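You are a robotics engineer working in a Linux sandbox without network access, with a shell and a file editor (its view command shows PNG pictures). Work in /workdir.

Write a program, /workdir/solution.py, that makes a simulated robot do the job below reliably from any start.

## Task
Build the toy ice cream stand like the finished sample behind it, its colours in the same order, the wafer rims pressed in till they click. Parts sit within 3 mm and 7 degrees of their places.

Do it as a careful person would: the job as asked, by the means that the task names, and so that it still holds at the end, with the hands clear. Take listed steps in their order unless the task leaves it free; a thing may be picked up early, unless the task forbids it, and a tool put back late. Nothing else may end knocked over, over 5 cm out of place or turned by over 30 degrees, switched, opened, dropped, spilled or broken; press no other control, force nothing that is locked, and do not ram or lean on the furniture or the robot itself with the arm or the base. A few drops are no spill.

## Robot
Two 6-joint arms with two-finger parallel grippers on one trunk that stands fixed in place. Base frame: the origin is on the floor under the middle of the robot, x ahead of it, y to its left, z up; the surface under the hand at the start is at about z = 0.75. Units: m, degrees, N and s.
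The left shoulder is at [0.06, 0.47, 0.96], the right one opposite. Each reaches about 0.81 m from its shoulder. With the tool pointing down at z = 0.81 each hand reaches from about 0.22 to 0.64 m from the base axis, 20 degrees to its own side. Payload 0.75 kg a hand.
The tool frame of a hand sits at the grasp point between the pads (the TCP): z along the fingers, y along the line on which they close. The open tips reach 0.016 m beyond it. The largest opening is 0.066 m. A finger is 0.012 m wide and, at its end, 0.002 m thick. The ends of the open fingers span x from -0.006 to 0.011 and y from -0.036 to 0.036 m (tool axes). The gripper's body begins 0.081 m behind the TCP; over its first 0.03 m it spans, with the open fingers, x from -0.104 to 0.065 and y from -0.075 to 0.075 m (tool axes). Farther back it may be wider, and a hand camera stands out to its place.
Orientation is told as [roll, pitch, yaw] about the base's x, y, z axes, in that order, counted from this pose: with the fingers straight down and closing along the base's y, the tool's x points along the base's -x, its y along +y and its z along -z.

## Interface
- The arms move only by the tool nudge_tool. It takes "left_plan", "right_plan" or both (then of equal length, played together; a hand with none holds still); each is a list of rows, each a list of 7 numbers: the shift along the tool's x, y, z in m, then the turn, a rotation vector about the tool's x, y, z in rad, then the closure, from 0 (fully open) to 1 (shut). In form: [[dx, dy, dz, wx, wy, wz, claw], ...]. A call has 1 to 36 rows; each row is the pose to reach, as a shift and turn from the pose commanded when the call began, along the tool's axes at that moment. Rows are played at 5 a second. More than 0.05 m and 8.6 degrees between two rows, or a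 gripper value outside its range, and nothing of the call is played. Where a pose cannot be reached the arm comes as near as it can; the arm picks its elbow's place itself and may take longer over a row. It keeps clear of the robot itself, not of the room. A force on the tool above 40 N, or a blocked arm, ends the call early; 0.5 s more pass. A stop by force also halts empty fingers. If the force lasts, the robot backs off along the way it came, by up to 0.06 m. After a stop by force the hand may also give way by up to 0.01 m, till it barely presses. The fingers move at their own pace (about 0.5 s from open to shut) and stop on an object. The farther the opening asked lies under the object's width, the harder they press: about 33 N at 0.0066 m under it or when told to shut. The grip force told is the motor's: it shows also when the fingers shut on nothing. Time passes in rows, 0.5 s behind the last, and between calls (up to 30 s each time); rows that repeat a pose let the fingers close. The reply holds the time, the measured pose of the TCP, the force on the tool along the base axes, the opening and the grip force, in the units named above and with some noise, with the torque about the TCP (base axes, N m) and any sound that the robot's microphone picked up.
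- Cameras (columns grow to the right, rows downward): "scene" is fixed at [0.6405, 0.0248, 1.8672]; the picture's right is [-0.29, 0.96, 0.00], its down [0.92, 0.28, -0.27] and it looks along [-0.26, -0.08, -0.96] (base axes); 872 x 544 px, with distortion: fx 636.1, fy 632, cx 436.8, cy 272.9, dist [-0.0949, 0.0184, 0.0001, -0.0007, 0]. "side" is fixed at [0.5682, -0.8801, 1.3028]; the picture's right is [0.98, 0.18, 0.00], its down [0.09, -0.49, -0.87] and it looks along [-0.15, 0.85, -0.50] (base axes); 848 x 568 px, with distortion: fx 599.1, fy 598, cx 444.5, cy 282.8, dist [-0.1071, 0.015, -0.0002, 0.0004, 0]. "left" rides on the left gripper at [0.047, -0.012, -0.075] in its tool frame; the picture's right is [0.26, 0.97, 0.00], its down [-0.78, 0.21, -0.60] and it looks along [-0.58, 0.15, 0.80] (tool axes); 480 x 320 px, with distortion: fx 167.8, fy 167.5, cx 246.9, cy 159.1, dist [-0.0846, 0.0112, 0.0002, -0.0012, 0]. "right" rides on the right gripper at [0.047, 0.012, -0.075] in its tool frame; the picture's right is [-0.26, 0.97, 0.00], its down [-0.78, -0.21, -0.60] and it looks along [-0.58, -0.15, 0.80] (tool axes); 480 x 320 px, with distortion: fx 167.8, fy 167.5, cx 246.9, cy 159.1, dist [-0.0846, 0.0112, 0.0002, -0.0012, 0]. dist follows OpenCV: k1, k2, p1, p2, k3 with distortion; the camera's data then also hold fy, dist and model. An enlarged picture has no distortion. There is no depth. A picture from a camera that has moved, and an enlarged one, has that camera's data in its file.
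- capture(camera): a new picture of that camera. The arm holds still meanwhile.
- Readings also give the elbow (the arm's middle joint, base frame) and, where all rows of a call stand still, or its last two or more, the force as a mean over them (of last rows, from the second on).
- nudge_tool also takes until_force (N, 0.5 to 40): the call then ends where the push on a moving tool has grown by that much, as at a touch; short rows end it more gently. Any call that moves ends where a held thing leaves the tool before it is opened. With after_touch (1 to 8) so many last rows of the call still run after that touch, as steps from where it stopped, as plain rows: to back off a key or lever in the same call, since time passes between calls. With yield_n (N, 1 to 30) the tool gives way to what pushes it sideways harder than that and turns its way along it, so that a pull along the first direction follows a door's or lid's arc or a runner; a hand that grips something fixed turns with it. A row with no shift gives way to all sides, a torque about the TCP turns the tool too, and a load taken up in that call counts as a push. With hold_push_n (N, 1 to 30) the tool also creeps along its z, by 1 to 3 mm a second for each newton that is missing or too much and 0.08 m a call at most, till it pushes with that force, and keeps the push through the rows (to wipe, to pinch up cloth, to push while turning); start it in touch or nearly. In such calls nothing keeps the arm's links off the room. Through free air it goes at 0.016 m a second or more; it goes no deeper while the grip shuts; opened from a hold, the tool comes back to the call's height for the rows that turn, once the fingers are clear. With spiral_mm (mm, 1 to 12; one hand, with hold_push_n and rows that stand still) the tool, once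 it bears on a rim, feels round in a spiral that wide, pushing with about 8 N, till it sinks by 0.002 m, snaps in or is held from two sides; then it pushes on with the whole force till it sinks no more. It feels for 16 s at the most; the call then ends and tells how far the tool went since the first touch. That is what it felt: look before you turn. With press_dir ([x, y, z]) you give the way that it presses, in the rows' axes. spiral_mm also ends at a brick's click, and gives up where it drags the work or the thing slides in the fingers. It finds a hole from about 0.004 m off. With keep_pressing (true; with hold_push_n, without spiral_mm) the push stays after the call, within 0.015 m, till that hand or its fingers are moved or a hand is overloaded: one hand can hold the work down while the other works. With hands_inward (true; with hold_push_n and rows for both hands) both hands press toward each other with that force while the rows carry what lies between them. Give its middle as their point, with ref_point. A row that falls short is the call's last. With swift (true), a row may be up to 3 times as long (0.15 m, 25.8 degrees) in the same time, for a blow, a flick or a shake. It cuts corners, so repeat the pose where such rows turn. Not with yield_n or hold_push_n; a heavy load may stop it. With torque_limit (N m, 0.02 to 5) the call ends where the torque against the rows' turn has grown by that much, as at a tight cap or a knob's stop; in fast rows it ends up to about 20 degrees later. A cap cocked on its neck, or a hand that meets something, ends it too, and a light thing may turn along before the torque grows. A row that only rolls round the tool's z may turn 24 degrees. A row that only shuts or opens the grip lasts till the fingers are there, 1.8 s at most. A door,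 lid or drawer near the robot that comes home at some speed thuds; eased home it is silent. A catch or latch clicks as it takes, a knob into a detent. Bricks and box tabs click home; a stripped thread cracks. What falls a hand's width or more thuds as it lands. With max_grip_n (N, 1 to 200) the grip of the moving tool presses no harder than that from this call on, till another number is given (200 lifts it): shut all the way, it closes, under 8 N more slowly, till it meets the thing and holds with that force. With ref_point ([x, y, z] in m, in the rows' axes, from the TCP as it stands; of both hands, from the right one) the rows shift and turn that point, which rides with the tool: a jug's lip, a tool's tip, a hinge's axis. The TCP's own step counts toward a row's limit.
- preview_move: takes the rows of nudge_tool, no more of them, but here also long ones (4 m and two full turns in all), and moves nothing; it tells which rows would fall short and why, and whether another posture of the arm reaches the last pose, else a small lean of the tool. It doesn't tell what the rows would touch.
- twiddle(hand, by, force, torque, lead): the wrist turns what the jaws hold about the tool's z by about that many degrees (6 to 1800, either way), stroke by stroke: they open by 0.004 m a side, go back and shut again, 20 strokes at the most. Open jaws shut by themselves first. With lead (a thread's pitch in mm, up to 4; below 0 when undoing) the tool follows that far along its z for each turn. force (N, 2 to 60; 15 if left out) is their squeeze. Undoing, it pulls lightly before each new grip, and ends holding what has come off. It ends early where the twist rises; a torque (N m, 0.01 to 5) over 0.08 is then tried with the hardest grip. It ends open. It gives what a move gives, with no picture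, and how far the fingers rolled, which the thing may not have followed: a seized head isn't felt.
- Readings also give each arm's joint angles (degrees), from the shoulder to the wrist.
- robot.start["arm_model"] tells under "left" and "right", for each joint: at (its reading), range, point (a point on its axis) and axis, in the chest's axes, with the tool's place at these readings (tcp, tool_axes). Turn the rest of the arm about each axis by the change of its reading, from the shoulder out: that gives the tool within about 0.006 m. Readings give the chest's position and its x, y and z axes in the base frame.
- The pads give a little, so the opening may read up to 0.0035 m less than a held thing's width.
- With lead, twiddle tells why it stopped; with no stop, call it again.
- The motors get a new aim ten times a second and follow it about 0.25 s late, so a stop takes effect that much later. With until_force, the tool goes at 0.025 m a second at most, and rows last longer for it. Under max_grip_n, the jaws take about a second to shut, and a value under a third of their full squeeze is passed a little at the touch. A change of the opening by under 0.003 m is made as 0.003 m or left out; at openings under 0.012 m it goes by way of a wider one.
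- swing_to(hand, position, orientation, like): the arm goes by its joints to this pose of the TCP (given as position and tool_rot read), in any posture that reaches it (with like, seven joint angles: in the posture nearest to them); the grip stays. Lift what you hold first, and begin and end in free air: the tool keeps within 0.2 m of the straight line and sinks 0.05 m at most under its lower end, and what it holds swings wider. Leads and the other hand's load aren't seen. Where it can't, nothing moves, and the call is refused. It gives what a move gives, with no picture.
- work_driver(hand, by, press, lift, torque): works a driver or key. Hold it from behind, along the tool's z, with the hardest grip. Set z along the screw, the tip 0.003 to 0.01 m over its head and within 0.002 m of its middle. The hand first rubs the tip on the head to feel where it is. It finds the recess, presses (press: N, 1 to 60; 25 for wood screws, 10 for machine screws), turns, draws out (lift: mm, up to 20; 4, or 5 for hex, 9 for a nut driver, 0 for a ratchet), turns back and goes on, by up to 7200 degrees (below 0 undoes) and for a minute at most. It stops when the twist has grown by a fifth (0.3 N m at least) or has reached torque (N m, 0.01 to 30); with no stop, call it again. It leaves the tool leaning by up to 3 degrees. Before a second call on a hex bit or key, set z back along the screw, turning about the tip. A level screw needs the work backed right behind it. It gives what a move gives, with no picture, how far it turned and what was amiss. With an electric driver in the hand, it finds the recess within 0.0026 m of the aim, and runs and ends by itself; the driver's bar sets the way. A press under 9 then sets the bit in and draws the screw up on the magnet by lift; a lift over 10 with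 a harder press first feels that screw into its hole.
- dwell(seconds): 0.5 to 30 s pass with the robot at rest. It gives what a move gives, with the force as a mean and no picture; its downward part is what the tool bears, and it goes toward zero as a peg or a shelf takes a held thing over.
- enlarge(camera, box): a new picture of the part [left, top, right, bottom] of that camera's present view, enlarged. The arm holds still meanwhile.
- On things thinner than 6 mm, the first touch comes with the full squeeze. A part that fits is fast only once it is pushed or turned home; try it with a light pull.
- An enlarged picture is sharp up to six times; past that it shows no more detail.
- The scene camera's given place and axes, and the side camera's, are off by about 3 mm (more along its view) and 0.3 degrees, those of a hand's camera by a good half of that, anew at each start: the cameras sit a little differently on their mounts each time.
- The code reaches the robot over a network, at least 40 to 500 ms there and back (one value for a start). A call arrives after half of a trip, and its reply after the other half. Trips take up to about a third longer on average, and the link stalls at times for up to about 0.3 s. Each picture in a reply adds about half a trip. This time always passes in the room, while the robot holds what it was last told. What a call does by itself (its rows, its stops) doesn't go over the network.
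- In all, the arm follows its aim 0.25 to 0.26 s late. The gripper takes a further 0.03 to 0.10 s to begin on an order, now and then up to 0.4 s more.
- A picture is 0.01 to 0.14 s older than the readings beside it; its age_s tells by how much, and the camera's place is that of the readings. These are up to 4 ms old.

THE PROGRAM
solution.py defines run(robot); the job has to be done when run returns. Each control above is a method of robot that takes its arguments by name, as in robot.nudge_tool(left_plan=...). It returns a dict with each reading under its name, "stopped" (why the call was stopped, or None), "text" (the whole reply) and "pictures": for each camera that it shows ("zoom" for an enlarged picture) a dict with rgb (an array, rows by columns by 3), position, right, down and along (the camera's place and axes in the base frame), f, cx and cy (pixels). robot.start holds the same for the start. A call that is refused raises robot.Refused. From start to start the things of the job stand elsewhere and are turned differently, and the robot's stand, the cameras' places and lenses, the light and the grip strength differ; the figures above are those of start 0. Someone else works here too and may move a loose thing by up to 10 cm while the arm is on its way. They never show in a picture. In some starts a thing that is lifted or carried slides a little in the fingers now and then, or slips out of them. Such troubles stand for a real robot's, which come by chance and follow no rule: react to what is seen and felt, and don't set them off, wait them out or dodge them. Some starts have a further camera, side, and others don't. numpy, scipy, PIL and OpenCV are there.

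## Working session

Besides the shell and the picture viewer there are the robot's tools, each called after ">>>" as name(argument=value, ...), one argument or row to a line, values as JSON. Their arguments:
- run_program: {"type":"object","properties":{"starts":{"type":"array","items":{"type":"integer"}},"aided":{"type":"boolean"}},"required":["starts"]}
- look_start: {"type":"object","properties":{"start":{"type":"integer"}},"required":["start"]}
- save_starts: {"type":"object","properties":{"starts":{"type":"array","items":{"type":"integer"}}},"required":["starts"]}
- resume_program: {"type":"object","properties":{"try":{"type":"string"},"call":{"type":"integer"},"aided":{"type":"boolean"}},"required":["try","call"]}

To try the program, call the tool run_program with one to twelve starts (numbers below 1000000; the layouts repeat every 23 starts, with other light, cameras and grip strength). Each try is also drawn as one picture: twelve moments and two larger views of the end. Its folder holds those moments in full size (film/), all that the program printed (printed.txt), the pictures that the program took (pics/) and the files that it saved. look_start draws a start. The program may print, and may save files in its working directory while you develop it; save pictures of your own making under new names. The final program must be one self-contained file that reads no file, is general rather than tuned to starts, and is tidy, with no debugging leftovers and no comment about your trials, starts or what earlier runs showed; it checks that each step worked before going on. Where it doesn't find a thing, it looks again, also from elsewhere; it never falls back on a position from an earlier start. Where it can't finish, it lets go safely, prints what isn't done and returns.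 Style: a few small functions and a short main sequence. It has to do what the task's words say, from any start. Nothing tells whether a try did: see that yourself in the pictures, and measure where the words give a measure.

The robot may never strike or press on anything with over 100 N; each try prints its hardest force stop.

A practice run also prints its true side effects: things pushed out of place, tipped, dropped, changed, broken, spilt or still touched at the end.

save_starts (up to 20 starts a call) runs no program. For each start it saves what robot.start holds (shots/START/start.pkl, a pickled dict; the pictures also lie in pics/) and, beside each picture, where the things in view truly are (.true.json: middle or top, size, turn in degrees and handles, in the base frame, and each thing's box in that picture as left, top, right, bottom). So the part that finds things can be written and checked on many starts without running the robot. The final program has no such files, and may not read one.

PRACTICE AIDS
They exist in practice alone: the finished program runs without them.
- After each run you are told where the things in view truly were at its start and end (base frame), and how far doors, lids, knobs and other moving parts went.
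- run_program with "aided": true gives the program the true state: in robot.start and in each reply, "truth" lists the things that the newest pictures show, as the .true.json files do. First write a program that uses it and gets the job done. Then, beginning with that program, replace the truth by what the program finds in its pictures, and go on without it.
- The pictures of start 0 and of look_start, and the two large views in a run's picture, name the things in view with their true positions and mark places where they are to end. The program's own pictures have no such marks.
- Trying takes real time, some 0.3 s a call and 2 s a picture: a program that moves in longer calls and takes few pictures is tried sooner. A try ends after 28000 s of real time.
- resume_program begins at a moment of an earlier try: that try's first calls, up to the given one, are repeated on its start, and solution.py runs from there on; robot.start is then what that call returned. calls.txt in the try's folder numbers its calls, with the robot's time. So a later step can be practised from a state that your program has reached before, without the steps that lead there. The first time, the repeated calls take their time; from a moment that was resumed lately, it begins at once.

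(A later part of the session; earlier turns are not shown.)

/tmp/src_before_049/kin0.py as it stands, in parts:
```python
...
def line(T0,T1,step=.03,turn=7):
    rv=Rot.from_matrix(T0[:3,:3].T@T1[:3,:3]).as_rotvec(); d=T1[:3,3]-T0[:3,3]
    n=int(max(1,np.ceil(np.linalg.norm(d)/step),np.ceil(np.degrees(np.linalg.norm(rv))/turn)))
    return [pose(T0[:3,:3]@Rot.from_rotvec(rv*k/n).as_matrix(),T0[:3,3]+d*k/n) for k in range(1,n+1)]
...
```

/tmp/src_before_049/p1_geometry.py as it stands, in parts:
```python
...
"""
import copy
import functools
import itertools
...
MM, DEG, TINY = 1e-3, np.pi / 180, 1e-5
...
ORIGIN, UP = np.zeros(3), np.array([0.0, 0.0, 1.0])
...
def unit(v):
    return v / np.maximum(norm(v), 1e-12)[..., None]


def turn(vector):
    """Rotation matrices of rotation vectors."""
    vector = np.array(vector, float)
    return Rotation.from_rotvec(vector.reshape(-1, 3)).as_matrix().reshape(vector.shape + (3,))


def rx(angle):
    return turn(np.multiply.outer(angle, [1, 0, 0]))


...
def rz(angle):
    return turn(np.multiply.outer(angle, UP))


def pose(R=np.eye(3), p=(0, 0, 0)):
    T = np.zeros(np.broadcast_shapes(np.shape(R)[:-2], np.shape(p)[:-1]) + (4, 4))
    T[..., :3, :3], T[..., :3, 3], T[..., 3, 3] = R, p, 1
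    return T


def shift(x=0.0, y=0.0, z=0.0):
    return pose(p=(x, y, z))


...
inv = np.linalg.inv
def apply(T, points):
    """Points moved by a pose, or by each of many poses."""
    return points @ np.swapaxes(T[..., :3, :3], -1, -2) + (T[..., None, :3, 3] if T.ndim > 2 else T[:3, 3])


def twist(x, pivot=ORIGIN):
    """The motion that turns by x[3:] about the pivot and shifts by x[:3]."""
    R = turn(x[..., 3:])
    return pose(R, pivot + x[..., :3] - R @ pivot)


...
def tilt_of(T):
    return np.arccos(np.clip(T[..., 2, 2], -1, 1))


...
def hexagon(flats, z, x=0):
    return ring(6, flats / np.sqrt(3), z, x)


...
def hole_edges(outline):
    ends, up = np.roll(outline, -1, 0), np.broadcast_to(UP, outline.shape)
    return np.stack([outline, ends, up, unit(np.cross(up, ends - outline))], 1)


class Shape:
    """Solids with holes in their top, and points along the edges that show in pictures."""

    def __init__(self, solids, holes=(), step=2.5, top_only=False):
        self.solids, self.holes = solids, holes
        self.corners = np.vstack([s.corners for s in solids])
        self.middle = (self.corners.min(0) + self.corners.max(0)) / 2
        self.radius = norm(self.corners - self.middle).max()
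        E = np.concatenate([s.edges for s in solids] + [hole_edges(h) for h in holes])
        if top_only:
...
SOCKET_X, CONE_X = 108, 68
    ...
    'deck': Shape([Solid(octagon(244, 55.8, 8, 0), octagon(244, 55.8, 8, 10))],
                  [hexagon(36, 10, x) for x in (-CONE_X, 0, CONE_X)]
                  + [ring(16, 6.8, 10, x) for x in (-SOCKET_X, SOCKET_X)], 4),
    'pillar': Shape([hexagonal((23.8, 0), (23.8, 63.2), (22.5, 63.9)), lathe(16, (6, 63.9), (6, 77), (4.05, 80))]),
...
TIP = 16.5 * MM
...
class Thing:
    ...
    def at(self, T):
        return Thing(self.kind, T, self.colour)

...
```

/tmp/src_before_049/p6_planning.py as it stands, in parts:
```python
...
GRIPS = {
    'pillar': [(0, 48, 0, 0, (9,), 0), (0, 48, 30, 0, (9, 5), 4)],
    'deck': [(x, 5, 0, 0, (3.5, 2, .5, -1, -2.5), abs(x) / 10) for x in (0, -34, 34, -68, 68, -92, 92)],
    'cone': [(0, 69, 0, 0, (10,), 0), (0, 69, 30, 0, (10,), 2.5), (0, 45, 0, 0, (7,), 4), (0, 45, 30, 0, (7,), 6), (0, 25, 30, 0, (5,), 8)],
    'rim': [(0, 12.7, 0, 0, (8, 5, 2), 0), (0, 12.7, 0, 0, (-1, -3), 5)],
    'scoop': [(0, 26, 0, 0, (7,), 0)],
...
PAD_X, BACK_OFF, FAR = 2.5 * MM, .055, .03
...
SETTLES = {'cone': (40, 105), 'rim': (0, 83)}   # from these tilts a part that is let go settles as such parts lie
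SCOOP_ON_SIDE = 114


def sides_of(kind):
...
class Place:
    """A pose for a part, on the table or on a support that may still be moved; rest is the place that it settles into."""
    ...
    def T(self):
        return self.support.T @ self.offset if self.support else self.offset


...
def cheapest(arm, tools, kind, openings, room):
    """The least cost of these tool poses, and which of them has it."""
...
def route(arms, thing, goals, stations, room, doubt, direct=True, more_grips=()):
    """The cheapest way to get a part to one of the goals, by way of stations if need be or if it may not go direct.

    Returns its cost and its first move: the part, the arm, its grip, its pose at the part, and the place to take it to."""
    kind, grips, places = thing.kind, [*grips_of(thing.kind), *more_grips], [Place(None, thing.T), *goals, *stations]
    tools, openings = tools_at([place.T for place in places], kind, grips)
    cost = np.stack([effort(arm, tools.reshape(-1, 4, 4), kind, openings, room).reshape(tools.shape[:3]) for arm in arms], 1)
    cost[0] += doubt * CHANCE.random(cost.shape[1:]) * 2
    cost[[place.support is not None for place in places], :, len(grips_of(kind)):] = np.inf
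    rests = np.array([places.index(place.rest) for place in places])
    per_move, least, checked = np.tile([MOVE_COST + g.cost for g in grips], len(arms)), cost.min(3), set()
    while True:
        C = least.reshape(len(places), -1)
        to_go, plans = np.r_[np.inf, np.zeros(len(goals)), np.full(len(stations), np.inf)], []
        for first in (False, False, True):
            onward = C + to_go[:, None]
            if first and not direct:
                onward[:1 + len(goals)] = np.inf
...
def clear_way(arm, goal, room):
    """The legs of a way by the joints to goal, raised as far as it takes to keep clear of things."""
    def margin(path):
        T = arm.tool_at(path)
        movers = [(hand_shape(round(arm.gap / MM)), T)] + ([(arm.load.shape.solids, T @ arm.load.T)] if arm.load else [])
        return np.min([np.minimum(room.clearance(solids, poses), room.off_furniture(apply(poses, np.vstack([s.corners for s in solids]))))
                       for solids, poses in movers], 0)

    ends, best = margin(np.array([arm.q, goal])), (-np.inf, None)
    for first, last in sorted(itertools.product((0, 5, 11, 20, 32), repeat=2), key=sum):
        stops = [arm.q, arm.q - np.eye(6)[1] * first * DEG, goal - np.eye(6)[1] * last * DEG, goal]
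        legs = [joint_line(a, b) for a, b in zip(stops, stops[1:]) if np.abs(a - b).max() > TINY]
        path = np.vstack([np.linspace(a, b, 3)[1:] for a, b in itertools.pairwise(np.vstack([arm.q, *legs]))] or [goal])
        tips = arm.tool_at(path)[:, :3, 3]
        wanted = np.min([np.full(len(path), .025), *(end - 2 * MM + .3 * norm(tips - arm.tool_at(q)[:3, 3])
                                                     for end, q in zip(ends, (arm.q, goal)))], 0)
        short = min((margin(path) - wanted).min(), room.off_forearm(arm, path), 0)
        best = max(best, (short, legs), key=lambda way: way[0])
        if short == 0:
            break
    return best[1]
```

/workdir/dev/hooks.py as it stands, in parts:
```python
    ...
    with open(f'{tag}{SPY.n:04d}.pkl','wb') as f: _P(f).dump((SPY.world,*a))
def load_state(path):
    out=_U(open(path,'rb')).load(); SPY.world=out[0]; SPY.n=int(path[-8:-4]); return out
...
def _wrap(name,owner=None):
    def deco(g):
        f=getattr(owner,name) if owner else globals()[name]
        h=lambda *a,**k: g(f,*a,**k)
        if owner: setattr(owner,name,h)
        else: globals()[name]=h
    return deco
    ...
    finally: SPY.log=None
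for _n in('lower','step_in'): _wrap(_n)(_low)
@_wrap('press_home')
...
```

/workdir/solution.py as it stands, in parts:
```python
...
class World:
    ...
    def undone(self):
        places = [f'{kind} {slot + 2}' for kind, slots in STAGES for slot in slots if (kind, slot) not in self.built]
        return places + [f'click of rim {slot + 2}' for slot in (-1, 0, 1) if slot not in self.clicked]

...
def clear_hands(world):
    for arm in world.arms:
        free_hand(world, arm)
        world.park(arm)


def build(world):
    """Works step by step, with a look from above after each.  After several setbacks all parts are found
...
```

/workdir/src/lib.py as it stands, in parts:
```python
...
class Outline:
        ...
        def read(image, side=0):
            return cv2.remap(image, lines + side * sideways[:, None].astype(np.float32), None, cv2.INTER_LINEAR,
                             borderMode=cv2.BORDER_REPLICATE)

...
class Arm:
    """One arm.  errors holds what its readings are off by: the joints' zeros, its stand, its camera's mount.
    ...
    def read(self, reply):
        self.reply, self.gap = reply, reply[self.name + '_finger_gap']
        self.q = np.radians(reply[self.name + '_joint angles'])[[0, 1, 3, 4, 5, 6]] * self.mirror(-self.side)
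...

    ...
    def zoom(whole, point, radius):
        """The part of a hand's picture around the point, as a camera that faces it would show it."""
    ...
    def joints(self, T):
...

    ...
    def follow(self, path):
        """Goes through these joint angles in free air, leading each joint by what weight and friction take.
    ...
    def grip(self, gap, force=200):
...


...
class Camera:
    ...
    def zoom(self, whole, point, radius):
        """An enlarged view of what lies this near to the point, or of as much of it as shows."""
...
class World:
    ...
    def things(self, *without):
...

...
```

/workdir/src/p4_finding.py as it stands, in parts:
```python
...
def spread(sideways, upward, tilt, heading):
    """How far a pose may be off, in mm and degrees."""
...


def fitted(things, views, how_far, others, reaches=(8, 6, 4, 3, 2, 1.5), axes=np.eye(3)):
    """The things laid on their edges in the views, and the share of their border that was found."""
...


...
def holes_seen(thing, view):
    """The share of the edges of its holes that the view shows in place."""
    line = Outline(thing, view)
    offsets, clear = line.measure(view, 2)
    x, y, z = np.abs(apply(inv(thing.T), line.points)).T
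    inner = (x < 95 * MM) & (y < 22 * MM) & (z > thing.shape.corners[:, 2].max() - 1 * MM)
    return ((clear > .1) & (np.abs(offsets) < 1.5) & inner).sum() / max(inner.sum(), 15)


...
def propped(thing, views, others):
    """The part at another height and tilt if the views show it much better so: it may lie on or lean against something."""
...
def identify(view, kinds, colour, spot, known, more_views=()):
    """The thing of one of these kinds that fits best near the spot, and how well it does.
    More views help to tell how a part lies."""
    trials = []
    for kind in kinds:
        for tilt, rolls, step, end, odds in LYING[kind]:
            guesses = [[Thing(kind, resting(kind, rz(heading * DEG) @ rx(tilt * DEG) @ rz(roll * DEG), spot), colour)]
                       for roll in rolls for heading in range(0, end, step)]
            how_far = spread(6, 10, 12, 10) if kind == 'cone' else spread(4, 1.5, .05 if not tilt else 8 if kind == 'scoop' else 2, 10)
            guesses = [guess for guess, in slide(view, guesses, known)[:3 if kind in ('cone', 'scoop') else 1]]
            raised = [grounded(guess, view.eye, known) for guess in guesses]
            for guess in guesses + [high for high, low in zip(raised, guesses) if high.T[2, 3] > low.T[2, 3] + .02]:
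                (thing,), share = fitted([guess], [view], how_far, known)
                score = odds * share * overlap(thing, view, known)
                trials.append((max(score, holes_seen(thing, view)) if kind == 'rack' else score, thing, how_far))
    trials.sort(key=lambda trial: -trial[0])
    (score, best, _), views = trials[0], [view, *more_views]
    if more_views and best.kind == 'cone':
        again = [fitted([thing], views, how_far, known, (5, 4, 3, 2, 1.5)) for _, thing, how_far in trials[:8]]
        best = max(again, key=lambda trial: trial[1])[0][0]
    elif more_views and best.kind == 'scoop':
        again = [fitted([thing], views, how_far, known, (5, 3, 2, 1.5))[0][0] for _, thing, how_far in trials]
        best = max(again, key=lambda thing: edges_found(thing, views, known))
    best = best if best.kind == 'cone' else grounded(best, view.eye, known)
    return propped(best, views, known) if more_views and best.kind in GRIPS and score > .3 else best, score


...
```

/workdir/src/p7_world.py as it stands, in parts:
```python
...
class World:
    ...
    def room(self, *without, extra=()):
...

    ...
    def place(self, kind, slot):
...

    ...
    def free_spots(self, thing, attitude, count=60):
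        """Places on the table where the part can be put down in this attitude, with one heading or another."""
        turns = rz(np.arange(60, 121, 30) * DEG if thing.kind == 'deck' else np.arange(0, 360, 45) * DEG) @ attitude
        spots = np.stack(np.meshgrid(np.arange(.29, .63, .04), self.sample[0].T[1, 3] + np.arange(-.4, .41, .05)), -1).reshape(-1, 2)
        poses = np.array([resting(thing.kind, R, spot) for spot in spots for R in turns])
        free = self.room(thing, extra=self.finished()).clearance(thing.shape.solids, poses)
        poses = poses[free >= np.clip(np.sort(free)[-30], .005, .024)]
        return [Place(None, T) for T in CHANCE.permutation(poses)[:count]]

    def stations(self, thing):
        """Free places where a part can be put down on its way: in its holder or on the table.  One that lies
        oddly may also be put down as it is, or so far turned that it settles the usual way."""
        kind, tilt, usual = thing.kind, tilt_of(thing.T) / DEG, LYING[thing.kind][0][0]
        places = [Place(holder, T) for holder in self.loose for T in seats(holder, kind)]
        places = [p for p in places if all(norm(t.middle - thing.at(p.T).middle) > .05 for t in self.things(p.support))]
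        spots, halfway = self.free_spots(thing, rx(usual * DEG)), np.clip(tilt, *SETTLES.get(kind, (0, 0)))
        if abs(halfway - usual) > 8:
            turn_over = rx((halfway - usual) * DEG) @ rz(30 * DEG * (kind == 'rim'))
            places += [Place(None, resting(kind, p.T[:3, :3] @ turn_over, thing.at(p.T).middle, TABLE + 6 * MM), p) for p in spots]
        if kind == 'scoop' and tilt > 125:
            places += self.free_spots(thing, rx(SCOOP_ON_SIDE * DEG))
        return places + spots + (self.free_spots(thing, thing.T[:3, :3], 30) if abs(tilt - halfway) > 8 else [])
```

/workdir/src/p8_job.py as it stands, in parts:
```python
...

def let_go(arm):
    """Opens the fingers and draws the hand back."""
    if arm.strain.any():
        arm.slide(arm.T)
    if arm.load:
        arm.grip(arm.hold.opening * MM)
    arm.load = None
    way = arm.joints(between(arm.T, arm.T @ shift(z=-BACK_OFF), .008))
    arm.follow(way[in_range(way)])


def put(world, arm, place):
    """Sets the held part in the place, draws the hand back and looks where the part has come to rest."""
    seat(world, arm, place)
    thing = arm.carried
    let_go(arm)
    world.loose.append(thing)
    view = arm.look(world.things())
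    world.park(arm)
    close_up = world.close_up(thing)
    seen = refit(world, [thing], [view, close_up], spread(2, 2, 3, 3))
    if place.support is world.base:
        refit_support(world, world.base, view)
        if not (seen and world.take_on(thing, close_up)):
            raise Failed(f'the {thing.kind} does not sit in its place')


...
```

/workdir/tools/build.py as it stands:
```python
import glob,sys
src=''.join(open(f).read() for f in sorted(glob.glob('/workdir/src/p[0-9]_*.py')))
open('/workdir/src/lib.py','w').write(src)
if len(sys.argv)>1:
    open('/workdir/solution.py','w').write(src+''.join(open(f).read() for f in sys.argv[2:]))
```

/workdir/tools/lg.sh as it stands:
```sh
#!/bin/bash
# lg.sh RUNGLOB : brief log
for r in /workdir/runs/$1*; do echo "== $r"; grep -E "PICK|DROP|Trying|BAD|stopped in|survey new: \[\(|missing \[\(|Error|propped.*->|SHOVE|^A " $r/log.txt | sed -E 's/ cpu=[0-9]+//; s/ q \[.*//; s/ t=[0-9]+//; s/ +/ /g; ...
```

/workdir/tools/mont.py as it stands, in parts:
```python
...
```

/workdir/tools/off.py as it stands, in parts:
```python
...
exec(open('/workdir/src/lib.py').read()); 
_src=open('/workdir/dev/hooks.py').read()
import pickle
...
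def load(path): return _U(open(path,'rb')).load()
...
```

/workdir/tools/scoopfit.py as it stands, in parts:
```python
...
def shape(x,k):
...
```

```bash
cd /workdir && ls runs/051_start7[02]/case*deck* runs/050_start86/case*deck* | tr '\n' ' '; cat > /tmp/a.py <<'E'
exec(open('/workdir/tools/off.py').read())
ims=[]
for f in [sorted(glob.glob('runs/051_start70/case*deck*'))[i] for i in (0,4)]+[sorted(glob.glob('runs/051_start72/case*deck*'))[i] for i in (0,5)]:
    things,views,*_=load(f); print(f,len(views))
    row=[]
    for v in (views[0],views[-1]):
        z=Arm.zoom(v,things[0].middle,.06); im=cv2.resize(np.clip(z.rgb,0,255).astype(np.uint8)[...,::-1],(300,300),interpolation=cv2.INTER_CUBIC); row.append(im)
    ims.append(np.vstack(row))
cv2.imwrite('v/a.png',np.hstack(ims))
E
python /tmp/a.py
```

```text
runs/050_start86/case0230_deck.pkl runs/050_start86/case0232_deck.pkl runs/050_start86/case0238_deck.pkl runs/050_start86/case0241_deck.pkl runs/050_start86/case0243_deck.pkl runs/050_start86/case0251_deck.pkl runs/050_start86/case0256_deck.pkl runs/050_start86/case0258_deck.pkl runs/050_start86/case0266_deck.pkl runs/050_start86/case0272_deck.pkl runs/050_start86/case0291_deck.pkl runs/050_start86/case0298_deck.pkl runs/050_start86/case0304_deck.pkl runs/050_start86/case0324_deck.pkl runs/050_start86/case0327_deck.pkl runs/050_start86/case0334_deck.pkl runs/050_start86/case0353_deck.pkl runs/050_start86/case0357_deck.pkl runs/050_start86/case0363_deck.pkl runs/050_start86/case0369_deck.pkl runs/050_start86/case0394_deck.pkl runs/050_start86/case0397_deck.pkl runs/050_start86/case0404_deck.pkl runs/050_start86/case0409_deck.pkl runs/050_start86/case0429_deck.pkl runs/050_start86/case0452_deck.pkl runs/050_start86/case0459_deck.pkl runs/050_start86/case0467_deck.pkl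 runs/050_start86/case0472_deck.pkl runs/050_start86/case0502_deck.pkl runs/050_start86/case0505_deck.pkl runs/050_start86/case0512_deck.pkl runs/050_start86/case0517_deck.pkl runs/050_start86/case0551_deck.pkl runs/050_start86/case0555_deck.pkl runs/050_start86/case0562_deck.pkl runs/050_start86/case0583_deck.pkl runs/050_start86/case0590_deck.pkl runs/050_start86/case0596_deck.pkl runs/050_start86/case0618_deck.pkl runs/050_start86/case0625_deck.pkl runs/050_start86/case0631_deck.pkl runs/051_start70/case0315_deck.pkl runs/051_start70/case0362_deck.pkl runs/051_start70/case0364_deck.pkl runs/051_start70/case0370_deck.pkl runs/051_start70/case0423_deck.pkl runs/051_start70/case0425_deck.pkl runs/051_start70/case0431_deck.pkl runs/051_start70/case0436_deck.pkl runs/051_start70/case0438_deck.pkl runs/051_start70/case0445_deck.pkl runs/051_start70/case0451_deck.pkl runs/051_start70/case0560_deck.pkl runs/051_start70/case0564_deck.pkl runs/051_start70/case0570_deck.pkl runs/051_start70/case0592_deck.pkl runs/051_start70/case0595_deck.pkl runs/051_start70/case0601_deck.pkl runs/051_start70/case0621_deck.pkl runs/051_start70/case0625_deck.pkl runs/051_start70/case0631_deck.pkl runs/051_start70/case0696_deck.pkl runs/051_start70/case0703_deck.pkl runs/051_start70/case0710_deck.pkl runs/051_start70/case0730_deck.pkl runs/051_start70/case0736_deck.pkl runs/051_start70/case0742_deck.pkl runs/051_start70/case0807_deck.pkl runs/051_start70/case0810_deck.pkl runs/051_start70/case0816_deck.pkl runs/051_start70/case0832_deck.pkl runs/051_start70/case0837_deck.pkl runs/051_start70/case0843_deck.pkl runs/051_start70/case0908_deck.pkl runs/051_start70/case0912_deck.pkl runs/051_start70/case0919_deck.pkl runs/051_start72/case0209_deck.pkl runs/051_start72/case0211_deck.pkl runs/051_start72/case0217_deck.pkl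 runs/051_start72/case0269_deck.pkl runs/051_start72/case0271_deck.pkl runs/051_start72/case0286_deck.pkl runs/051_start72/case0341_deck.pkl runs/051_start72/case0343_deck.pkl runs/051_start72/case0353_deck.pkl runs/051_start72/case0358_deck.pkl runs/051_start72/case0364_deck.pkl runs/051_start72/case0370_deck.pkl runs/051_start72/case0513_deck.pkl runs/051_start72/case0516_deck.pkl runs/051_start72/case0522_deck.pkl runs/051_start72/case0540_deck.pkl runs/051_start72/case0544_deck.pkl runs/051_start72/case0550_deck.pkl runs/051_start72/case0620_deck.pkl runs/051_start72/case0627_deck.pkl runs/051_start72/case0633_deck.pkl runs/051_start72/case0654_deck.pkl runs/051_start72/case0657_deck.pkl runs/051_start72/case0663_deck.pkl runs/051_start72/case0729_deck.pkl runs/051_start72/case0735_deck.pkl runs/051_start72/case0741_deck.pkl runs/051_start72/case0826_deck.pkl runs/051_start72/case0829_deck.pkl runs/051_start72/case0836_deck.pkl runs/051_start70/case0315_deck.pkl 2
runs/051_start70/case0423_deck.pkl 2
runs/051_start72/case0209_deck.pkl 2
runs/051_start72/case0286_deck.pkl 2
```

View /workdir/v/a.png

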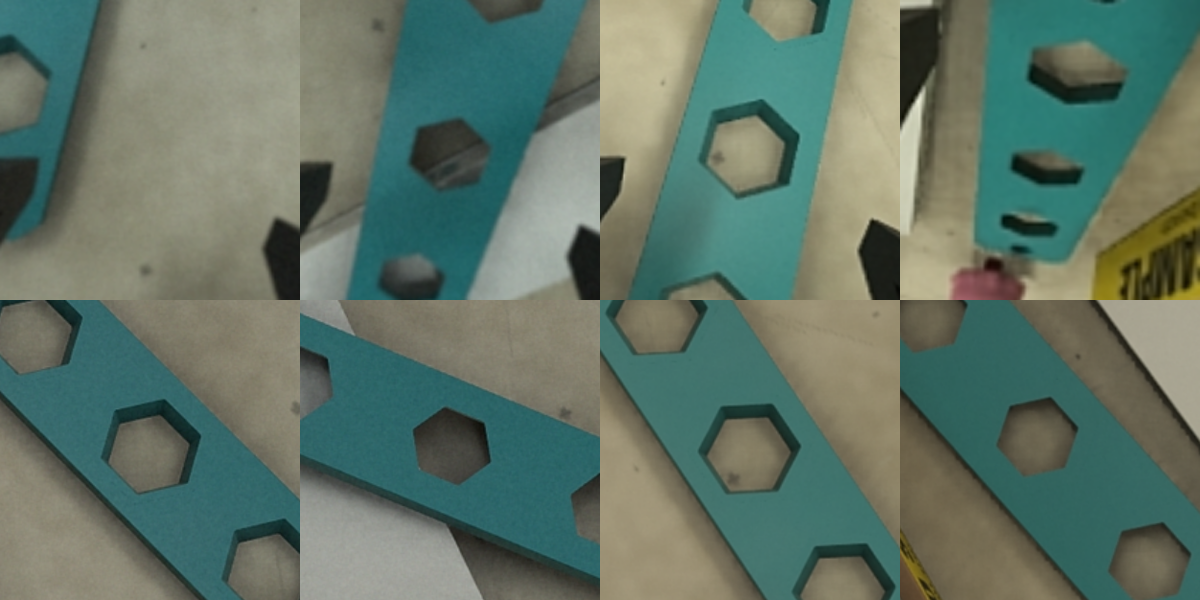

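```bash
cd /workdir; for s in 69 72; do tools/lg.sh 051_start$s 125 | sed -n '1,/does not sit in its place/p' | cut -c1-125; done; tools/lg.sh 051_start71 125 | grep -A5 DROP
```

```text
== /workdir/runs/051_start69
#65 PICK pillar red [570.5 -39.1 790. ] tilt 0 left usual [ 0 48 0 0 9 40] tool 40
#103 PICK pillar red [ 295. -253.3 790.1] tilt 0 right usual [ 0 48 0 0 9 0] tool 0
#138 PICK deck teal [307.6 3.2 755.1] tilt 0 left usual [ 0 5 0 0 2 10] tool 10
#154 DROP deck [461.5 17.7 863.3]
Trying again: test drop of the deck
 propped deck 17 edges 0.55 ERR[-1. -0.2 -7.9] -163.0 - !! -> 0.82 ERR[-0.3 -0.1 -0.3] -145.8 - !! cpu 2.1
 #199 survey new: [('deck', [541.0, 10.0, 763.0], 17)] missing []
#199 PICK deck teal [540.8 10.4 762.6] tilt 17 right IMPROV [-104. 5. -8. 0. -2.3 -28.4] tool 31
Trying again: a move was refused: row 2 steps farther than a row can; nothing moved
Trying again: no part that is needed is found within reach
 #259 survey new: [('deck', [566.0, 79.0, 755.0], 0), ('scoop', [628.0, -230.0, 776.0], 0), ('scoop', [390.0, -232.0, 776.0],
#259 PICK deck teal [565.6 79.2 755. ] tilt 0 left usual [-34 5 0 0 -1 -30] tool 30
 #285 refit base [0. 0. 0.][ 0. 0. -0.] share 0.00 BAD ERR[-0. 0.2 -0.1] 0.0 -0.2
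 #293 refit base [-0. -0. 0.][0. 0. 0.] share 0.13 BAD ERR[-0.4 -0.2 -0.1] 0.0 -0.5
#301 PICK cone brown [420.6 390. 761.3] tilt 71 left IMPROV [ 0. 65.8 18.5 14.9 9.1 -102.8] tool 35
#334 PICK cone brown [321.1 336.5 761.8] tilt 72 left usual [ 0 45 30 0 7 -80] tool 8
#366 PICK cone brown [459.2 174.7 761.6] tilt 72 left usual [ 0 69 30 0 10 30] tool 42
#383 DROP cone [461.3 11.4 930. ]
Trying again: test drop of the cone
 #430 survey new: [('cone', [457.0, 44.0, 840.0], 71)] missing []
#430 PICK cone brown [328.6 153.4 761.6] tilt 71 left usual [ 0 69 30 0 10 40] tool 31
Trying again: the cone does not sit in its place
== /workdir/runs/051_start72
#67 PICK pillar red [ 442.7 -119.1 790. ] tilt 0 right usual [ 0 48 0 0 9 -20] tool 20
#82 DROP pillar [ 505.3 -103.7 845.5]
Trying again: test drop of the pillar
 #127 survey new: [('pillar', [430.0, -71.0, 762.0], 90)] missing []
#127 PICK pillar red [430.2 -71. 762.1] tilt 90 right usual [ 0 48 30 0 5 50] tool 40
#162 PICK pillar red [275.3 -51.9 790.1] tilt 0 left usual [ 0 48 0 0 9 -10] tool 10
#204 PICK deck teal [378.4 62.4 755. ] tilt 0 left usual [ 0 5 0 0 -1 30] tool 30
#219 DROP deck [543.6 2.4 942.8]
Trying again: test drop of the deck
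 #264 survey new: [('deck', [623.0, 16.0, 755.0], 0)] missing []
#264 PICK deck teal [623. 16. 755.] tilt 0 left IMPROV [-78.4 5. 2.1 0. -2.5 -41.1] tool 41
Trying again: the left hand is held up
#281 PICK deck teal [623.3 15.1 755.1] tilt 0 left IMPROV [-95.8 5. 2.2 0. -2.3 -28.6] tool 29
 propped deck 2 edges 0.68 ERR[-1. 5.4 0.1] -180.0 - !! -> 0.87 ERR[ 0.3 -0.7 1.2] -179.1 - !! cpu 0.6
Trying again: the deck lies otherwise than it seemed
 #337 survey new: [('deck', [625.0, 9.0, 755.0], 0), ('scoop', [644.0, -161.0, 776.0], 0), ('scoop', [426.0, -324.0, 776.0], 
#337 PICK deck teal [624.6 8.6 755. ] tilt 0 left usual [-92. 5. 0. 0. -2.5 -40. ] tool 40
#372 PICK cone brown [618.3 247.2 761.4] tilt 72 left usual [ 0 25 30 0 5 -60] tool 12
#408 PICK cone brown [346.5 364.4 761.6] tilt 72 left usual [ 0 45 30 0 7 80] tool 8
#433 PICK cone brown [327. -1.8 761.7] tilt 72 left usual [ 0 69 30 0 10 -30] tool 42
#448 DROP cone [499.4 56.2 917.9]
Trying again: test drop of the cone
 #495 survey new: [('cone', [360.0, -0.0, 762.0], 72)] missing []
#495 PICK cone brown [360.4 -0.2 762.2] tilt 72 left usual [ 0 69 30 0 10 -50] tool 22
Trying again: the cone does not sit in its place
#84 DROP pillar [ 637.7 -90.2 1026.8]
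Trying again: test drop of the pillar
 #129 survey new: [('pillar', [662.0, -47.0, 762.0], 90)] missing []
#129 SHOVE right [[687.7 -86.7 768.1]] [[653.1 -35. 768.1]]
 #177 survey new: [('pillar', [640.0, -19.0, 762.0], 90)] missing []
#177 PICK pillar red [ 434.6 -273.8 790. ] tilt 0 right usual [ 0 48 0 0 9 0] tool 0
--
#527 DROP rim [ 521. -77.9 1010.2]
Trying again: test drop of the rim
 #574 survey new: [('rim', [658.0, -234.0, 759.0], 179)] missing []
#574 PICK rim tan [ 657.7 -233.9 758.8] tilt 179 right usual [ 0. 12.7 0. 0. -1. -150. ] tool 29
 #602 refit rim [-0. -0. -0.][ 0. 0. -0.] share 0.14 FAR BAD ERR[ 29.4 -23.2 26.6] 83.0 -9.3 !!
 #644 survey new: [('rim', [380.0, -279.0, 759.0], 0)] missing []
```

```bash
cd /workdir && python - <<'E'
import sys; sys.path.insert(0,'tools'); from sub import sub
sub('src/p1_geometry.py',
("""    return np.stack([outline, ends, up, unit(np.cross(up, ends - outline))], 1)
""","""    return np.stack([outline, ends, up if outline[0, 2] else -up, unit(np.cross(up, ends - outline))], 1)
"""),
("Solids with holes in their top, and","Solids with holes in their top or bottom, and"),
("[hexagon(36, 10, x) for x in (-CONE_X, 0, CONE_X)]\n                  + [ring","[hexagon(flats, z, x) for x in (-CONE_X, 0, CONE_X) for flats, z in ((36, 10), (29.4, 0))]\n                  + [ring"))
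sub('src/p4_finding.py',
("""    x, y, z = np.abs(apply(inv(thing.T), line.points)).T
    inner = (x < 95 * MM) & (y < 22 * MM) & (z > thing.shape.corners[:, 2].max() - 1 * MM)
""","""    x, y, _ = np.abs(apply(inv(thing.T), line.points)).T
    inner = (x < 95 * MM) & (y < 22 * MM)
"""),
("""    return propped(best, views, known) if more_views and best.kind in GRIPS and score > .3 else best, score
""","""    if more_views and best.kind in GRIPS and score > .3:
        best = propped(best, views, known)
    over = best.at(best.T @ pose(rx(np.pi), 10 * MM * UP))   # the deck's holes are narrower on its underside
    return over if best.kind == 'deck' and holes_seen(over, view) > holes_seen(best, view) + .2 else best, score
"""))
sub('src/p6_planning.py',
("SCOOP_ON_SIDE = 114\n","SCOOP_ON_SIDE = 114\nDECK_ON_END = twist(np.array([0, 0, 0, 0, 80 * DEG, 0]), np.array([122 * MM, 0, 0]))\n"),
("""    rests = np.array(""","""    tops = np.array([apply(place.T, thing.shape.corners)[:, 2].max() for place in places])
    cost += np.where(tools[..., 2, 3] < tops[:, None, None] - .065, np.inf, 0)[:, None]
    rests = np.array("""),
("""        best = max(best, (short, legs), key=lambda way: way[0])
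""","""        best = max(best, (short - .03 * MM * (first + last), legs), key=lambda way: way[0])
"""))
sub('src/p7_world.py',
("""        turns = rz(np.arange(60, 121, 30) * DEG if thing.kind == 'deck' else np.arange(0, 360, 45) * DEG) @ attitude
""","""        turns = [R for R in rz(np.arange(0, 360, 40) * DEG) @ attitude if np.ptp(thing.shape.corners @ R[0]) < .19]
"""),
("""            places += self.free_spots(thing, rx(SCOOP_ON_SIDE * DEG))
""","""            places += self.free_spots(thing, rx(SCOOP_ON_SIDE * DEG))
        if kind == 'deck' and tilt > 90:
            places += [Place(None, p.T @ DECK_ON_END, p) for p in spots]
"""))
sub('src/p8_job.py',
("""def let_go(arm):""",'''def lay_down(world, arm):
    """Lays down a deck that stands on one end, letting it swing between the fingers while the hand rights itself."""
    deck, pinch = arm.carried, shift(PAD_X, 0, TIP - 5 * MM)
    corners, start, share = apply(deck.T, deck.shape.corners), arm.T @ pinch, np.linspace(0, 1, 25)[1:, None]
    foot, axis = corners[np.argsort(corners[:, 2])[:2]].mean(0), unit(np.cross(deck.T[:3, 2], UP))
    arc = foot + turn(axis * share * (tilt_of(deck.T) - 3 * DEG)) @ (start[:3, 3] - foot)
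    paths = [pose(turn(-axis * share ** 2 * back * DEG) @ start[:3, :3], arc) @ inv(pinch) for back in range(30, 91, 10)]
    costs = [sum(cheapest(arm, T[None], 'deck', arm.hold.opening, world.room())[0] for T in path[5::6]) for path in paths]
    if min(costs) < np.inf:
        arm.grip(0, 7)
        with contextlib.suppress(Failed):
            arm.follow(arm.joints(paths[np.argmin(costs)]))


def let_go(arm):'''),
("""    thing = arm.carried
    let_go(arm)
    world.loose.append(thing)
""","""    thing = arm.carried
    if thing.kind == 'deck' and place.rest is not place:
        lay_down(world, arm)
    let_go(arm)
    world.loose.append(thing)
"""))
sub('src/p1_geometry.py',("import copy\n","import contextlib\nimport copy\n"))
E
cat > /tmp/a.py <<'E'
exec(open('/workdir/tools/off.py').read())
for f in sorted(glob.glob('runs/0[345]*/case*deck*')):
    try: things,views,near,far,others,axes,true,what=load(f)
    except Exception as e: continue
    if len(views)<2 or what!='refit' or len(things)>1: continue
    if len(views)>2: continue
    d=things[0]; d=Thing('deck',d.T); v=views[-1]
    if v.size[0]<600 or d.T[2,3]>.8: continue
    (d,),_=fitted([d],[v],spread(3,1,2,3),others)
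    over=d.at(d.T@pose(rx(np.pi),10*MM*UP))
    print(f[5:16],true and true[1],'%.2f %.2f'%(holes_seen(d,v),holes_seen(over,v)),end=' | ')
E
python /tmp/a.py
```

```text
030_start11 0 1.00 0.50 | 030_start20 0 1.00 0.66 | 030_start7/ 0 1.00 0.22 | 031_start0/ 0 0.41 0.11 | 031_start2/ 0 0.21 0.18 | 031_start7/ 0 1.00 0.17 | 031_start8/ 0 1.00 0.25 | 034_start10 0 1.00 0.12 | 034_start3/ 0 1.00 0.28 | 034_start5/ 0 0.54 0.26 | 034_start9/ 0 1.00 0.15 | 035_start12 0 0.45 0.23 | 035_start14 0 0.33 0.18 | 035_start15 0 0.53 0.28 | 035_start16 0 1.00 0.17 | 035_start4/ 0 0.49 0.18 | 036_start10 0 1.00 0.15 | 036_start17 0 0.47 0.13 | 036_start18 0 1.00 0.22 | 036_start19 0 0.44 0.20 | 036_start9/ 0 1.00 0.07 | 037_start12 0 0.45 0.26 | 037_start12 0 0.43 0.20 | 037_start19 0 0.41 0.21 | 037_start21 0 0.56 0.25 | 037_start21 0 0.59 0.23 | 037_start22 0 1.00 0.21 | 038_start58 0 1.00 0.62 | 038_start59 0 0.43 0.19 | 038_start59 0 1.00 0.20 | 038_start60 0 1.00 0.25 | 038_start61 0 1.00 0.17 | 038_start65 0 1.00 0.23 | 039_start62 0 0.48 0.08 | 039_start63 0 0.56 0.25 | 039_start64 0 0.39 0.14 | 039_start66 0 0.42 0.12 | 039_start67 0 1.00 0.25 | 049_start76 0 0.52 0.28 | 049_start81 0 1.00 0.22 | 049_start84 0 0.47 0.14 | 049_start86 0 0.45 0.22 | 049_start86 0 0.89 0.09 | 049_start87 0 0.54 0.16 | 050_start86 0 0.98 0.40 | 051_start69 0 0.36 0.13 | 051_start69 180 0.04 1.00 | 051_start69 180 0.00 1.00 | 051_start70 0 0.44 0.25 | 051_start70 0 0.54 0.22 | 051_start70 172 0.09 1.00 | 051_start71 0 1.00 0.19 | 051_start72 0 1.00 0.07 | 051_start72 180 0.00 0.40 | 051_start72 180 0.00 0.40 | 051_start72 180 0.00 0.40 | 
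```

```bash
cd /workdir && for s in 69 70 72; do ls runs/051_start$s/survey* | xargs -n1 basename | tr '\n' ' '; echo; done; cat > tools/resume.sh <<'E'
#!/bin/bash
# resume.sh STATEFILE [STEPS] : solution.py continues the job from a saved survey state (for at most STEPS picks)
cat > /workdir/dev/xr.py <<F
def experiment(robot):
    world,*_=load_state('/workdir/runs/$1')
    for arm in world.arms: arm.load=None
    left=[${2:-99}]; f=next_step
    def limited(*a):
        left[0]-=1
        if left[0]<0: raise KeyboardInterrupt
        f(*a)
    globals()['next_step']=limited
    $3
    try: build(world); clear_hands(world)
    except KeyboardInterrupt: pass
    print('Not done: ' + ', '.join(world.undone()) if world.undone() else 'The stand is built.')
F
cd /workdir && python tools/build.py x dev/hooks.py dev/xr.py
E
chmod +x tools/resume.sh; sed -i 's/^def load_state(path):/def load_state(path):/' dev/hooks.py; python - <<'E'
import sys; sys.path.insert(0,'tools'); from sub import sub
sub('dev/hooks.py',("for _n in('lower','step_in')","""@_wrap('lay_down')
def _(f,world,arm):
    print(f'#{SPY.n} LAY',arm.q/DEG,'tool %.0f'%(np.arccos(-arm.T[2,2])/DEG)); f(world,arm); print(f'#{SPY.n} laid',arm.q/DEG,'tool %.0f'%(np.arccos(-arm.T[2,2])/DEG),arm.gap,arm.reply['stopped'])
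for _n in('lower','step_in')"""))
E
```

```text
survey0064.pkl survey0101.pkl survey0136.pkl survey0159.pkl survey0208.pkl survey0210.pkl survey0299.pkl survey0332.pkl survey0364.pkl survey0388.pkl survey0463.pkl survey0474.pkl survey0560.pkl survey0611.pkl survey0692.pkl survey0711.pkl 
survey0064.pkl survey0092.pkl survey0121.pkl survey0142.pkl survey0207.pkl survey0240.pkl survey0277.pkl survey0308.pkl survey0317.pkl survey0377.pkl survey0451.pkl survey0472.pkl survey0542.pkl survey0570.pkl survey0601.pkl survey0631.pkl survey0710.pkl survey0742.pkl survey0816.pkl survey0843.pkl 
survey0066.pkl survey0087.pkl survey0160.pkl survey0202.pkl survey0224.pkl survey0277.pkl survey0288.pkl survey0370.pkl survey0406.pkl survey0431.pkl survey0453.pkl survey0522.pkl survey0550.pkl survey0633.pkl survey0663.pkl survey0741.pkl survey0761.pkl 
```

```bash
cd /workdir && tools/resume.sh 051_start70/survey0377.pkl 4
```

```text
(no output)
```

>>> resume_program(
  try="051_start70",
  call=377,
  aided=true,
)

```text
start 70: the program ran to its end; ended at 1081 s after 236 calls; force stops 1, the hardest at 48 N; side effects: none; picture: runs/052_start70/film.png
truly, at the start (base frame, m): stand base middle [0.507, 0.05, 0.758], turned -90.0 degrees; cone deck middle [0.371, 0.115, 0.755], turned -72.0 degrees; stand pillar middle [0.457, -0.188, 0.79], turned 106.0 degrees; stand pillar middle [0.613, -0.308, 0.79], turned 63.0 degrees; wafer cone middle [0.335, 0.372, 0.767], turned -31.0 degrees; ice cream scoop middle [0.314, -0.137, 0.776], turned 117.0 degrees; wafer cone middle [0.348, 0.166, 0.772], turned -65.0 degrees; ice cream scoop middle [0.635, -0.064, 0.776], turned 22.0 degrees; wafer cone middle [0.552, 0.302, 0.779], turned 84.0 degrees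; ice cream scoop middle [0.617, 0.107, 0.776], turned -142.0 degrees; wafer rim middle [0.397, 0.395, 0.758], turned -125.0 degrees; wafer rim middle [0.35, 0.317, 0.758], turned -115.0 degrees; wafer rim middle [0.521, 0.318, 0.759], turned -84.0 degrees; peg board middle [0.537, -0.25, 0.759], turned -90.0 degrees
truly, at the end (base frame, m): stand base middle [0.507, 0.05, 0.758], turned -90.0 degrees; cone deck middle [0.507, 0.051, 0.823], turned 90.0 degrees; stand pillar middle [0.507, -0.058, 0.794], turned 150.0 degrees; stand pillar middle [0.507, 0.158, 0.794], turned 90.0 degrees; wafer cone middle [0.335, 0.372, 0.767], turned -31.0 degrees; ice cream scoop middle [0.314, -0.137, 0.776], turned 117.0 degrees; wafer cone middle [0.446, 0.45, 0.762], turned -152.0 degrees; ice cream scoop middle [0.635, -0.064, 0.776], turned 22.0 degrees; wafer cone middle [0.507, 0.051, 0.811], turned -30.0 degrees; ice cream scoop middle [0.293, -0.001, 0.776], turned 123.0 degrees; wafer rim middle [0.397, 0.395, 0.758], turned -125.0 degrees; wafer rim middle [0.35, 0.317, 0.758], turned -115.0 degrees; wafer rim middle [0.52, 0.318, 0.758], turned -83.0 degrees; crocodile tail middle [0.324, -0.6, 0.77], turned -94.0 degrees; crocodile back middle [0.427, -0.59, 0.768], turned -88.0 degrees; wheel axle middle [0.307, -0.79, 0.772], turned -86.0 degrees
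Trying again: the deck does not sit in the fingers as it should
Not done: cone 1, cone 3, rim 1, rim 2, rim 3, scoop 1, scoop 2, scoop 3, click of rim 1, click of rim 2, click of rim 3
END calls 613 clock 1079.7 cpu 30
```

```bash
cd /workdir && cut -c1-190 runs/052_start70/log.txt | head -70
```

```text
      above deck False 0.01
      propped deck 17 edges 0.41  -> 0.76  cpu 1.8
   #417 survey new: [('deck', [447.0, 68.0, 769.0], 172)] missing []
      TRUE base [0.507, 0.05, 0.758] -90.0 pi(108,0,44;0,0) pi(-108,0,44;0,0)
#417 t=759 cpu=8 PICK deck teal [446.7  68.  769.1] tilt 172 left usual [  0   5   0   0  -1 180] w 55.8 tool 8 q [-47.9  48.6  67.2   6.3  58.7  -5. ]
   #422 refit deck [-0.   0.1  0.2][ 0.4  0.  -0.1] share 1.00   ERR[ 0.1 -0.1  0.3] -0.5 -
      settle [-4.  -0.1 29. ][-0.4  0.2  0.3] [-2.4 -0.4 -2. ][0.1 0.3 0.1] [ 0.6 -0.2 -1.8][-0.1 -0.   0.1]
   #425 refit deck [ 0. -0.  0.][-0.  0. -0.] share 1.00   ERR[ 0.1 -0.1  0.3] -0.4 -
      settle [-0.2 -0.1  3.6][-0. -0.  0.] [ 1.  -1.8  2.4][-0.5 -0.3 -0.1] [-0.7  0.3 -1.3][0.2 0.2 0. ]
   #429 shut (7,) 55.8
   #430 shut (200,) 55.3
   #432 in_hand gap 55.3/55.8 [ 0.9  0.1 -0.2][ 0.5  0.1 -0. ] share 1.00  ERR[0.5 0.4 0.6] 0.6 -
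#432 PUT None [330.7 146.4 774.3]
   #436 in_hand gap 55.3/55.8 [0.2 0.  0.1][ 0.1 -0.   0. ] share 1.00  ERR[ 0.7 -0.   0.2] -0.5 -
   #436 lower q [-47.5  30.   95.   -5.   62.2  20.6] tool 8
      #437 at [ 1.  -0.7 16.5][-0.4 -0.3  0. ] F [0.5 0.  0.9]
      #438 at [-0.   0.4 15.6][ 0.   0.1 -0. ] F [-2.8  3.4  0.1]
      #439 at [ 0.1  0.1 -1.2][-0.3 -0.2  0.1] F [-1.1  1.7  1.4]
   #440 in_hand gap 55.3/55.8 [ 0.  -0.  -0.2][-0.1 -0.8 -0. ] share 1.00  ERR[ 0.7 -0.1  0.8] 0.1 -
   sits_at True [ 0.2  0.2 -1.6][-0.7 -0.4  0.2]
   #446 refit deck [-1.3  0.8 -9.7][-2.  -3.1  1. ] share 0.88   ERR[-0.3  0.5  3. ] -4.5 - !!
   #448 survey new: [] missing []
      TRUE base [0.507, 0.05, 0.758] -90.0 pi(108,0,44;0,0) pi(-108,0,44;0,0)
#448 t=802 cpu=13 PICK deck teal [329.2 147.4 758. ] tilt 176 left usual [ 68   5   0   0   2 140] w 55.8 tool 38 q [ -33.3   20.5  145.  -128.7   27.2  155. ]
   #453 refit deck [ 0.   0.1 -2.7][ 0.4 -4.6 -0.5] share 0.94   ERR[0.2 0.6 0. ] -0.4 -
   #455 refit deck [ 0.  -0.   0.1][-0.1  0.1  0. ] share 0.89   ERR[0.2 0.5 0.1] -0.3 -
      settle [-1.2  1.5  1.7][ 0.3  0.  -0.1] [-0.7  1.5  1.5][ 0.2 -0.1  0. ] [-0.5  1.2  1.3][ 0.1 -0.1  0. ] [-0.4  0.9  1.4][ 0.  -0.2  0. ] [-0.3  1.   1.2][-0.2 -0.1  0.1] [-0.3  1.   
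      #462 {'max_grip_n': 7} stopped in row 1 (left hand): the force on the tool passed its limit at 48 N (the readings are from after the stop); the commanded pose is now the measured one s
   #462 shut (7,) 62.6
   #463 shut (200,) 55.3
   #465 in_hand gap 55.3/55.8 [-0.7 -0.   0.9][-0.3 -0.4 -0.5] share 0.95  ERR[ 0.8 -1.5  0.8] -0.2 -
#465 PUT None [387.5  -2.6 870.1]
      swung edges 0.38 vs 0.37 ERR[  2.9 -10.8   3.5] -5.5 - !!
   #470 in_hand gap 55.3/55.8 [2.5 0.3 0.7][ 1.3  6.1 -0.1] share 0.43 FAR ERR[ 2.9 -9.5  4.7] -5.8 - !!
   #470 lower q [-43.1  16.  104.4 -81.6  30.3 -80.1] tool 60
      #471 at [ 2.   0.3 16.9][-0.3 -0.1  0.3] F [-4.3  4.7 -0.8]
      #472 at [-0.3  0.2 16.8][0.1 0.2 0. ] F [-1.7  1.9 -2.1]
      #473 at [ 2.9 -1.8  5.6][-0.6 -0.7  0.2] F [-0.5  1.5  6.9]
      swung edges 0.38 vs 0.32 ERR[  2.5 -11.6   2.5] -5.9 - !!
   #474 in_hand gap 55.3/55.8 [-0.  0.  0.][ 0. -0.  0.] share 0.37  ERR[  2.8 -10.5   4.1] -6.6 - !!
Trying again: the deck does not sit in the fingers as it should
   #480 lower q [-69.6   4.9 117.9  65.4  56.4  72.8] tool 55
      #481 at [-0.6  0.7 15.2][ 0.4  0.1 -0.2] F [-0.1 -1.7  1.9]
      #482 at [ 2.2 -1.1  5.8][-0.  -0.9 -0.8] F [-3.   3.1  9.4]
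      above deck False 0.00
      propped deck 17 edges 0.35 ERR[ -7.4  -8.6 -43.2] -20.0 - !! -> 0.88 ERR[-0.2  0.2 -0.5] 0.7 - cpu 1.5
   #526 survey new: [('deck', [282.0, 140.0, 798.0], 21)] missing []
      TRUE base [0.507, 0.05, 0.758] -90.0 pi(108,0,44;0,0) pi(-108,0,44;0,0)
#526 t=950 cpu=20 PICK deck teal [282.3 140.2 797.7] tilt 21 left usual [ 0  5  0  0  2 20] w 55.8 tool 1 q [-55.5  23.2 109.   -1.2  48.8 121.9]
   #531 refit deck [-0.1 -0.3 -0.5][-1.5  0.5  0.4] share 0.97   ERR[-0.2  0.1 -0.7] 1.2 -
   #533 refit deck [ 0.2 -1.1  0.5][-6.1 -0.6  2.4] share 0.89   ERR[-0.  -0.5 -0.2] 2.0 -
   #536 shut (7,) 56.3
   #537 shut (200,) 55.8
   #539 in_hand gap 55.8/55.8 [-0.8 -0.   1.1][ 0.6 -0.1  0.1] share 0.82  ERR[-1.5 -0.8 -0.6] 1.1 -
#539 PUT base [505.6  46.4 817.9]
   #543 in_hand gap 55.8/55.8 [-1.6  0.  -0.2][0.2 0.6 0. ] share 0.86  ERR[-0.2  3.2 -1.7] -7.0 0.1 !!
   #543 refit base [-0. -0.  0.][-0. -0.  0.] share 0.07  BAD ERR[-0.9  0.1  0. ] 0.0 -0.1
   #545 in_hand gap 55.8/55.8 [ 0.2 -0.  -0. ][ 0.1 -0.1  0. ] share 0.86  ERR[-0.1  2.9 -2.1] -6.5 -0.2 !!
   #545 refit base [ 0.3  0.  -0. ][ 0.   0.  -0.2] share 0.96   ERR[-0.6  0.1  0. ] 0.0 -0.3
   #546 lower q [ -36.9   49.    49.8  -18.9   69.1 -123.1] tool 21
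      #547 at [ 0.5 -1.2 19.7][-0.4 -0.3  0.3] F [-6.   4.9  0. ]
      #548 at [-0.1 -0.7 19.6][-0.2 -0.2 -0.1] F [-5.8  4.2 -1.3]
      #549 at [ 3.  -5.4 14.2][-1.7 -1.1  0.1] F [ 4.4 -2.9 12.6]
   #550 in_hand gap 55.8/55.8 [ 0.5 -0.1 -0. ][-0.2 -1.3  0.1] share 0.88  ERR[-0.4  1.9 -2.6] -7.0 -0.2 !!
   #550 refit base [ 0. -0. -0.][ 0. -0.  0.] share 0.30  BAD ERR[-0.6  0.1  0. ] 0.0 -0.3
   sits_at False [ 1.9 -5.2 14.4][-0.2 -1.   0. ]
   #554 in_hand gap 55.8/55.8 [-0.3  0.  -0.1][0.1 0.3 0.1] share 0.86  ERR[-0.2  2.2 -2.2] -6.6 -0.3 !!
   #554 refit base [ 0.2 -0.   0. ][-0.   0.   0.1] share 0.45   ERR[-0.3  0.1  0. ] 0.0 -0.2
   #554 lower q [ -37.    49.8   49.9  -19.2   68.5 -122.2] tool 21
      #555 at [-0.7  2.2 20.4][ 0.  -0.   0.2] F [-6.8  4.9  0. ]
```

```bash
cd /workdir && cat tools/dm.py | head -20; python tools/dm.py 052_start70 2 0.6 'd0465*' 'd0470*' 'd0474*' 'd0543_hand*'
```

```text
import sys,glob,cv2; sys.path[:0]=['/workdir/tools']
from mont import mont
# dm.py RUNDIR cols scale pattern...
d=glob.glob('/workdir/runs/'+sys.argv[1]+'*')[0]
fs=[f for p in sys.argv[4:] for f in sorted(glob.glob(d+'/**/d'+p+'*.jpg',recursive=True))]
print([f.split('/')[-1][1:-4] for f in fs]); mont(fs,int(sys.argv[2]),'/workdir/v/a.png',float(sys.argv[3]))
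[]Traceback (most recent call last):
  File "/workdir/tools/dm.py", line 6, in <module>
    print([f.split('/')[-1][1:-4] for f in fs]); mont(fs,int(sys.argv[2]),'/workdir/v/a.png',float(sys.argv[3]))
                                                 ~~~~^^^^^^^^^^^^^^^^^^^^^^^^^^^^^^^^^^^^^^^^^^^^^^^^^^^^^^^^^^^
  File "/workdir/tools/mont.py", line 5, in mont
    h=max(i.shape[0] for i in ims); w=max(i.shape[1] for i in ims)
ValueError: max() iterable argument is empty
```

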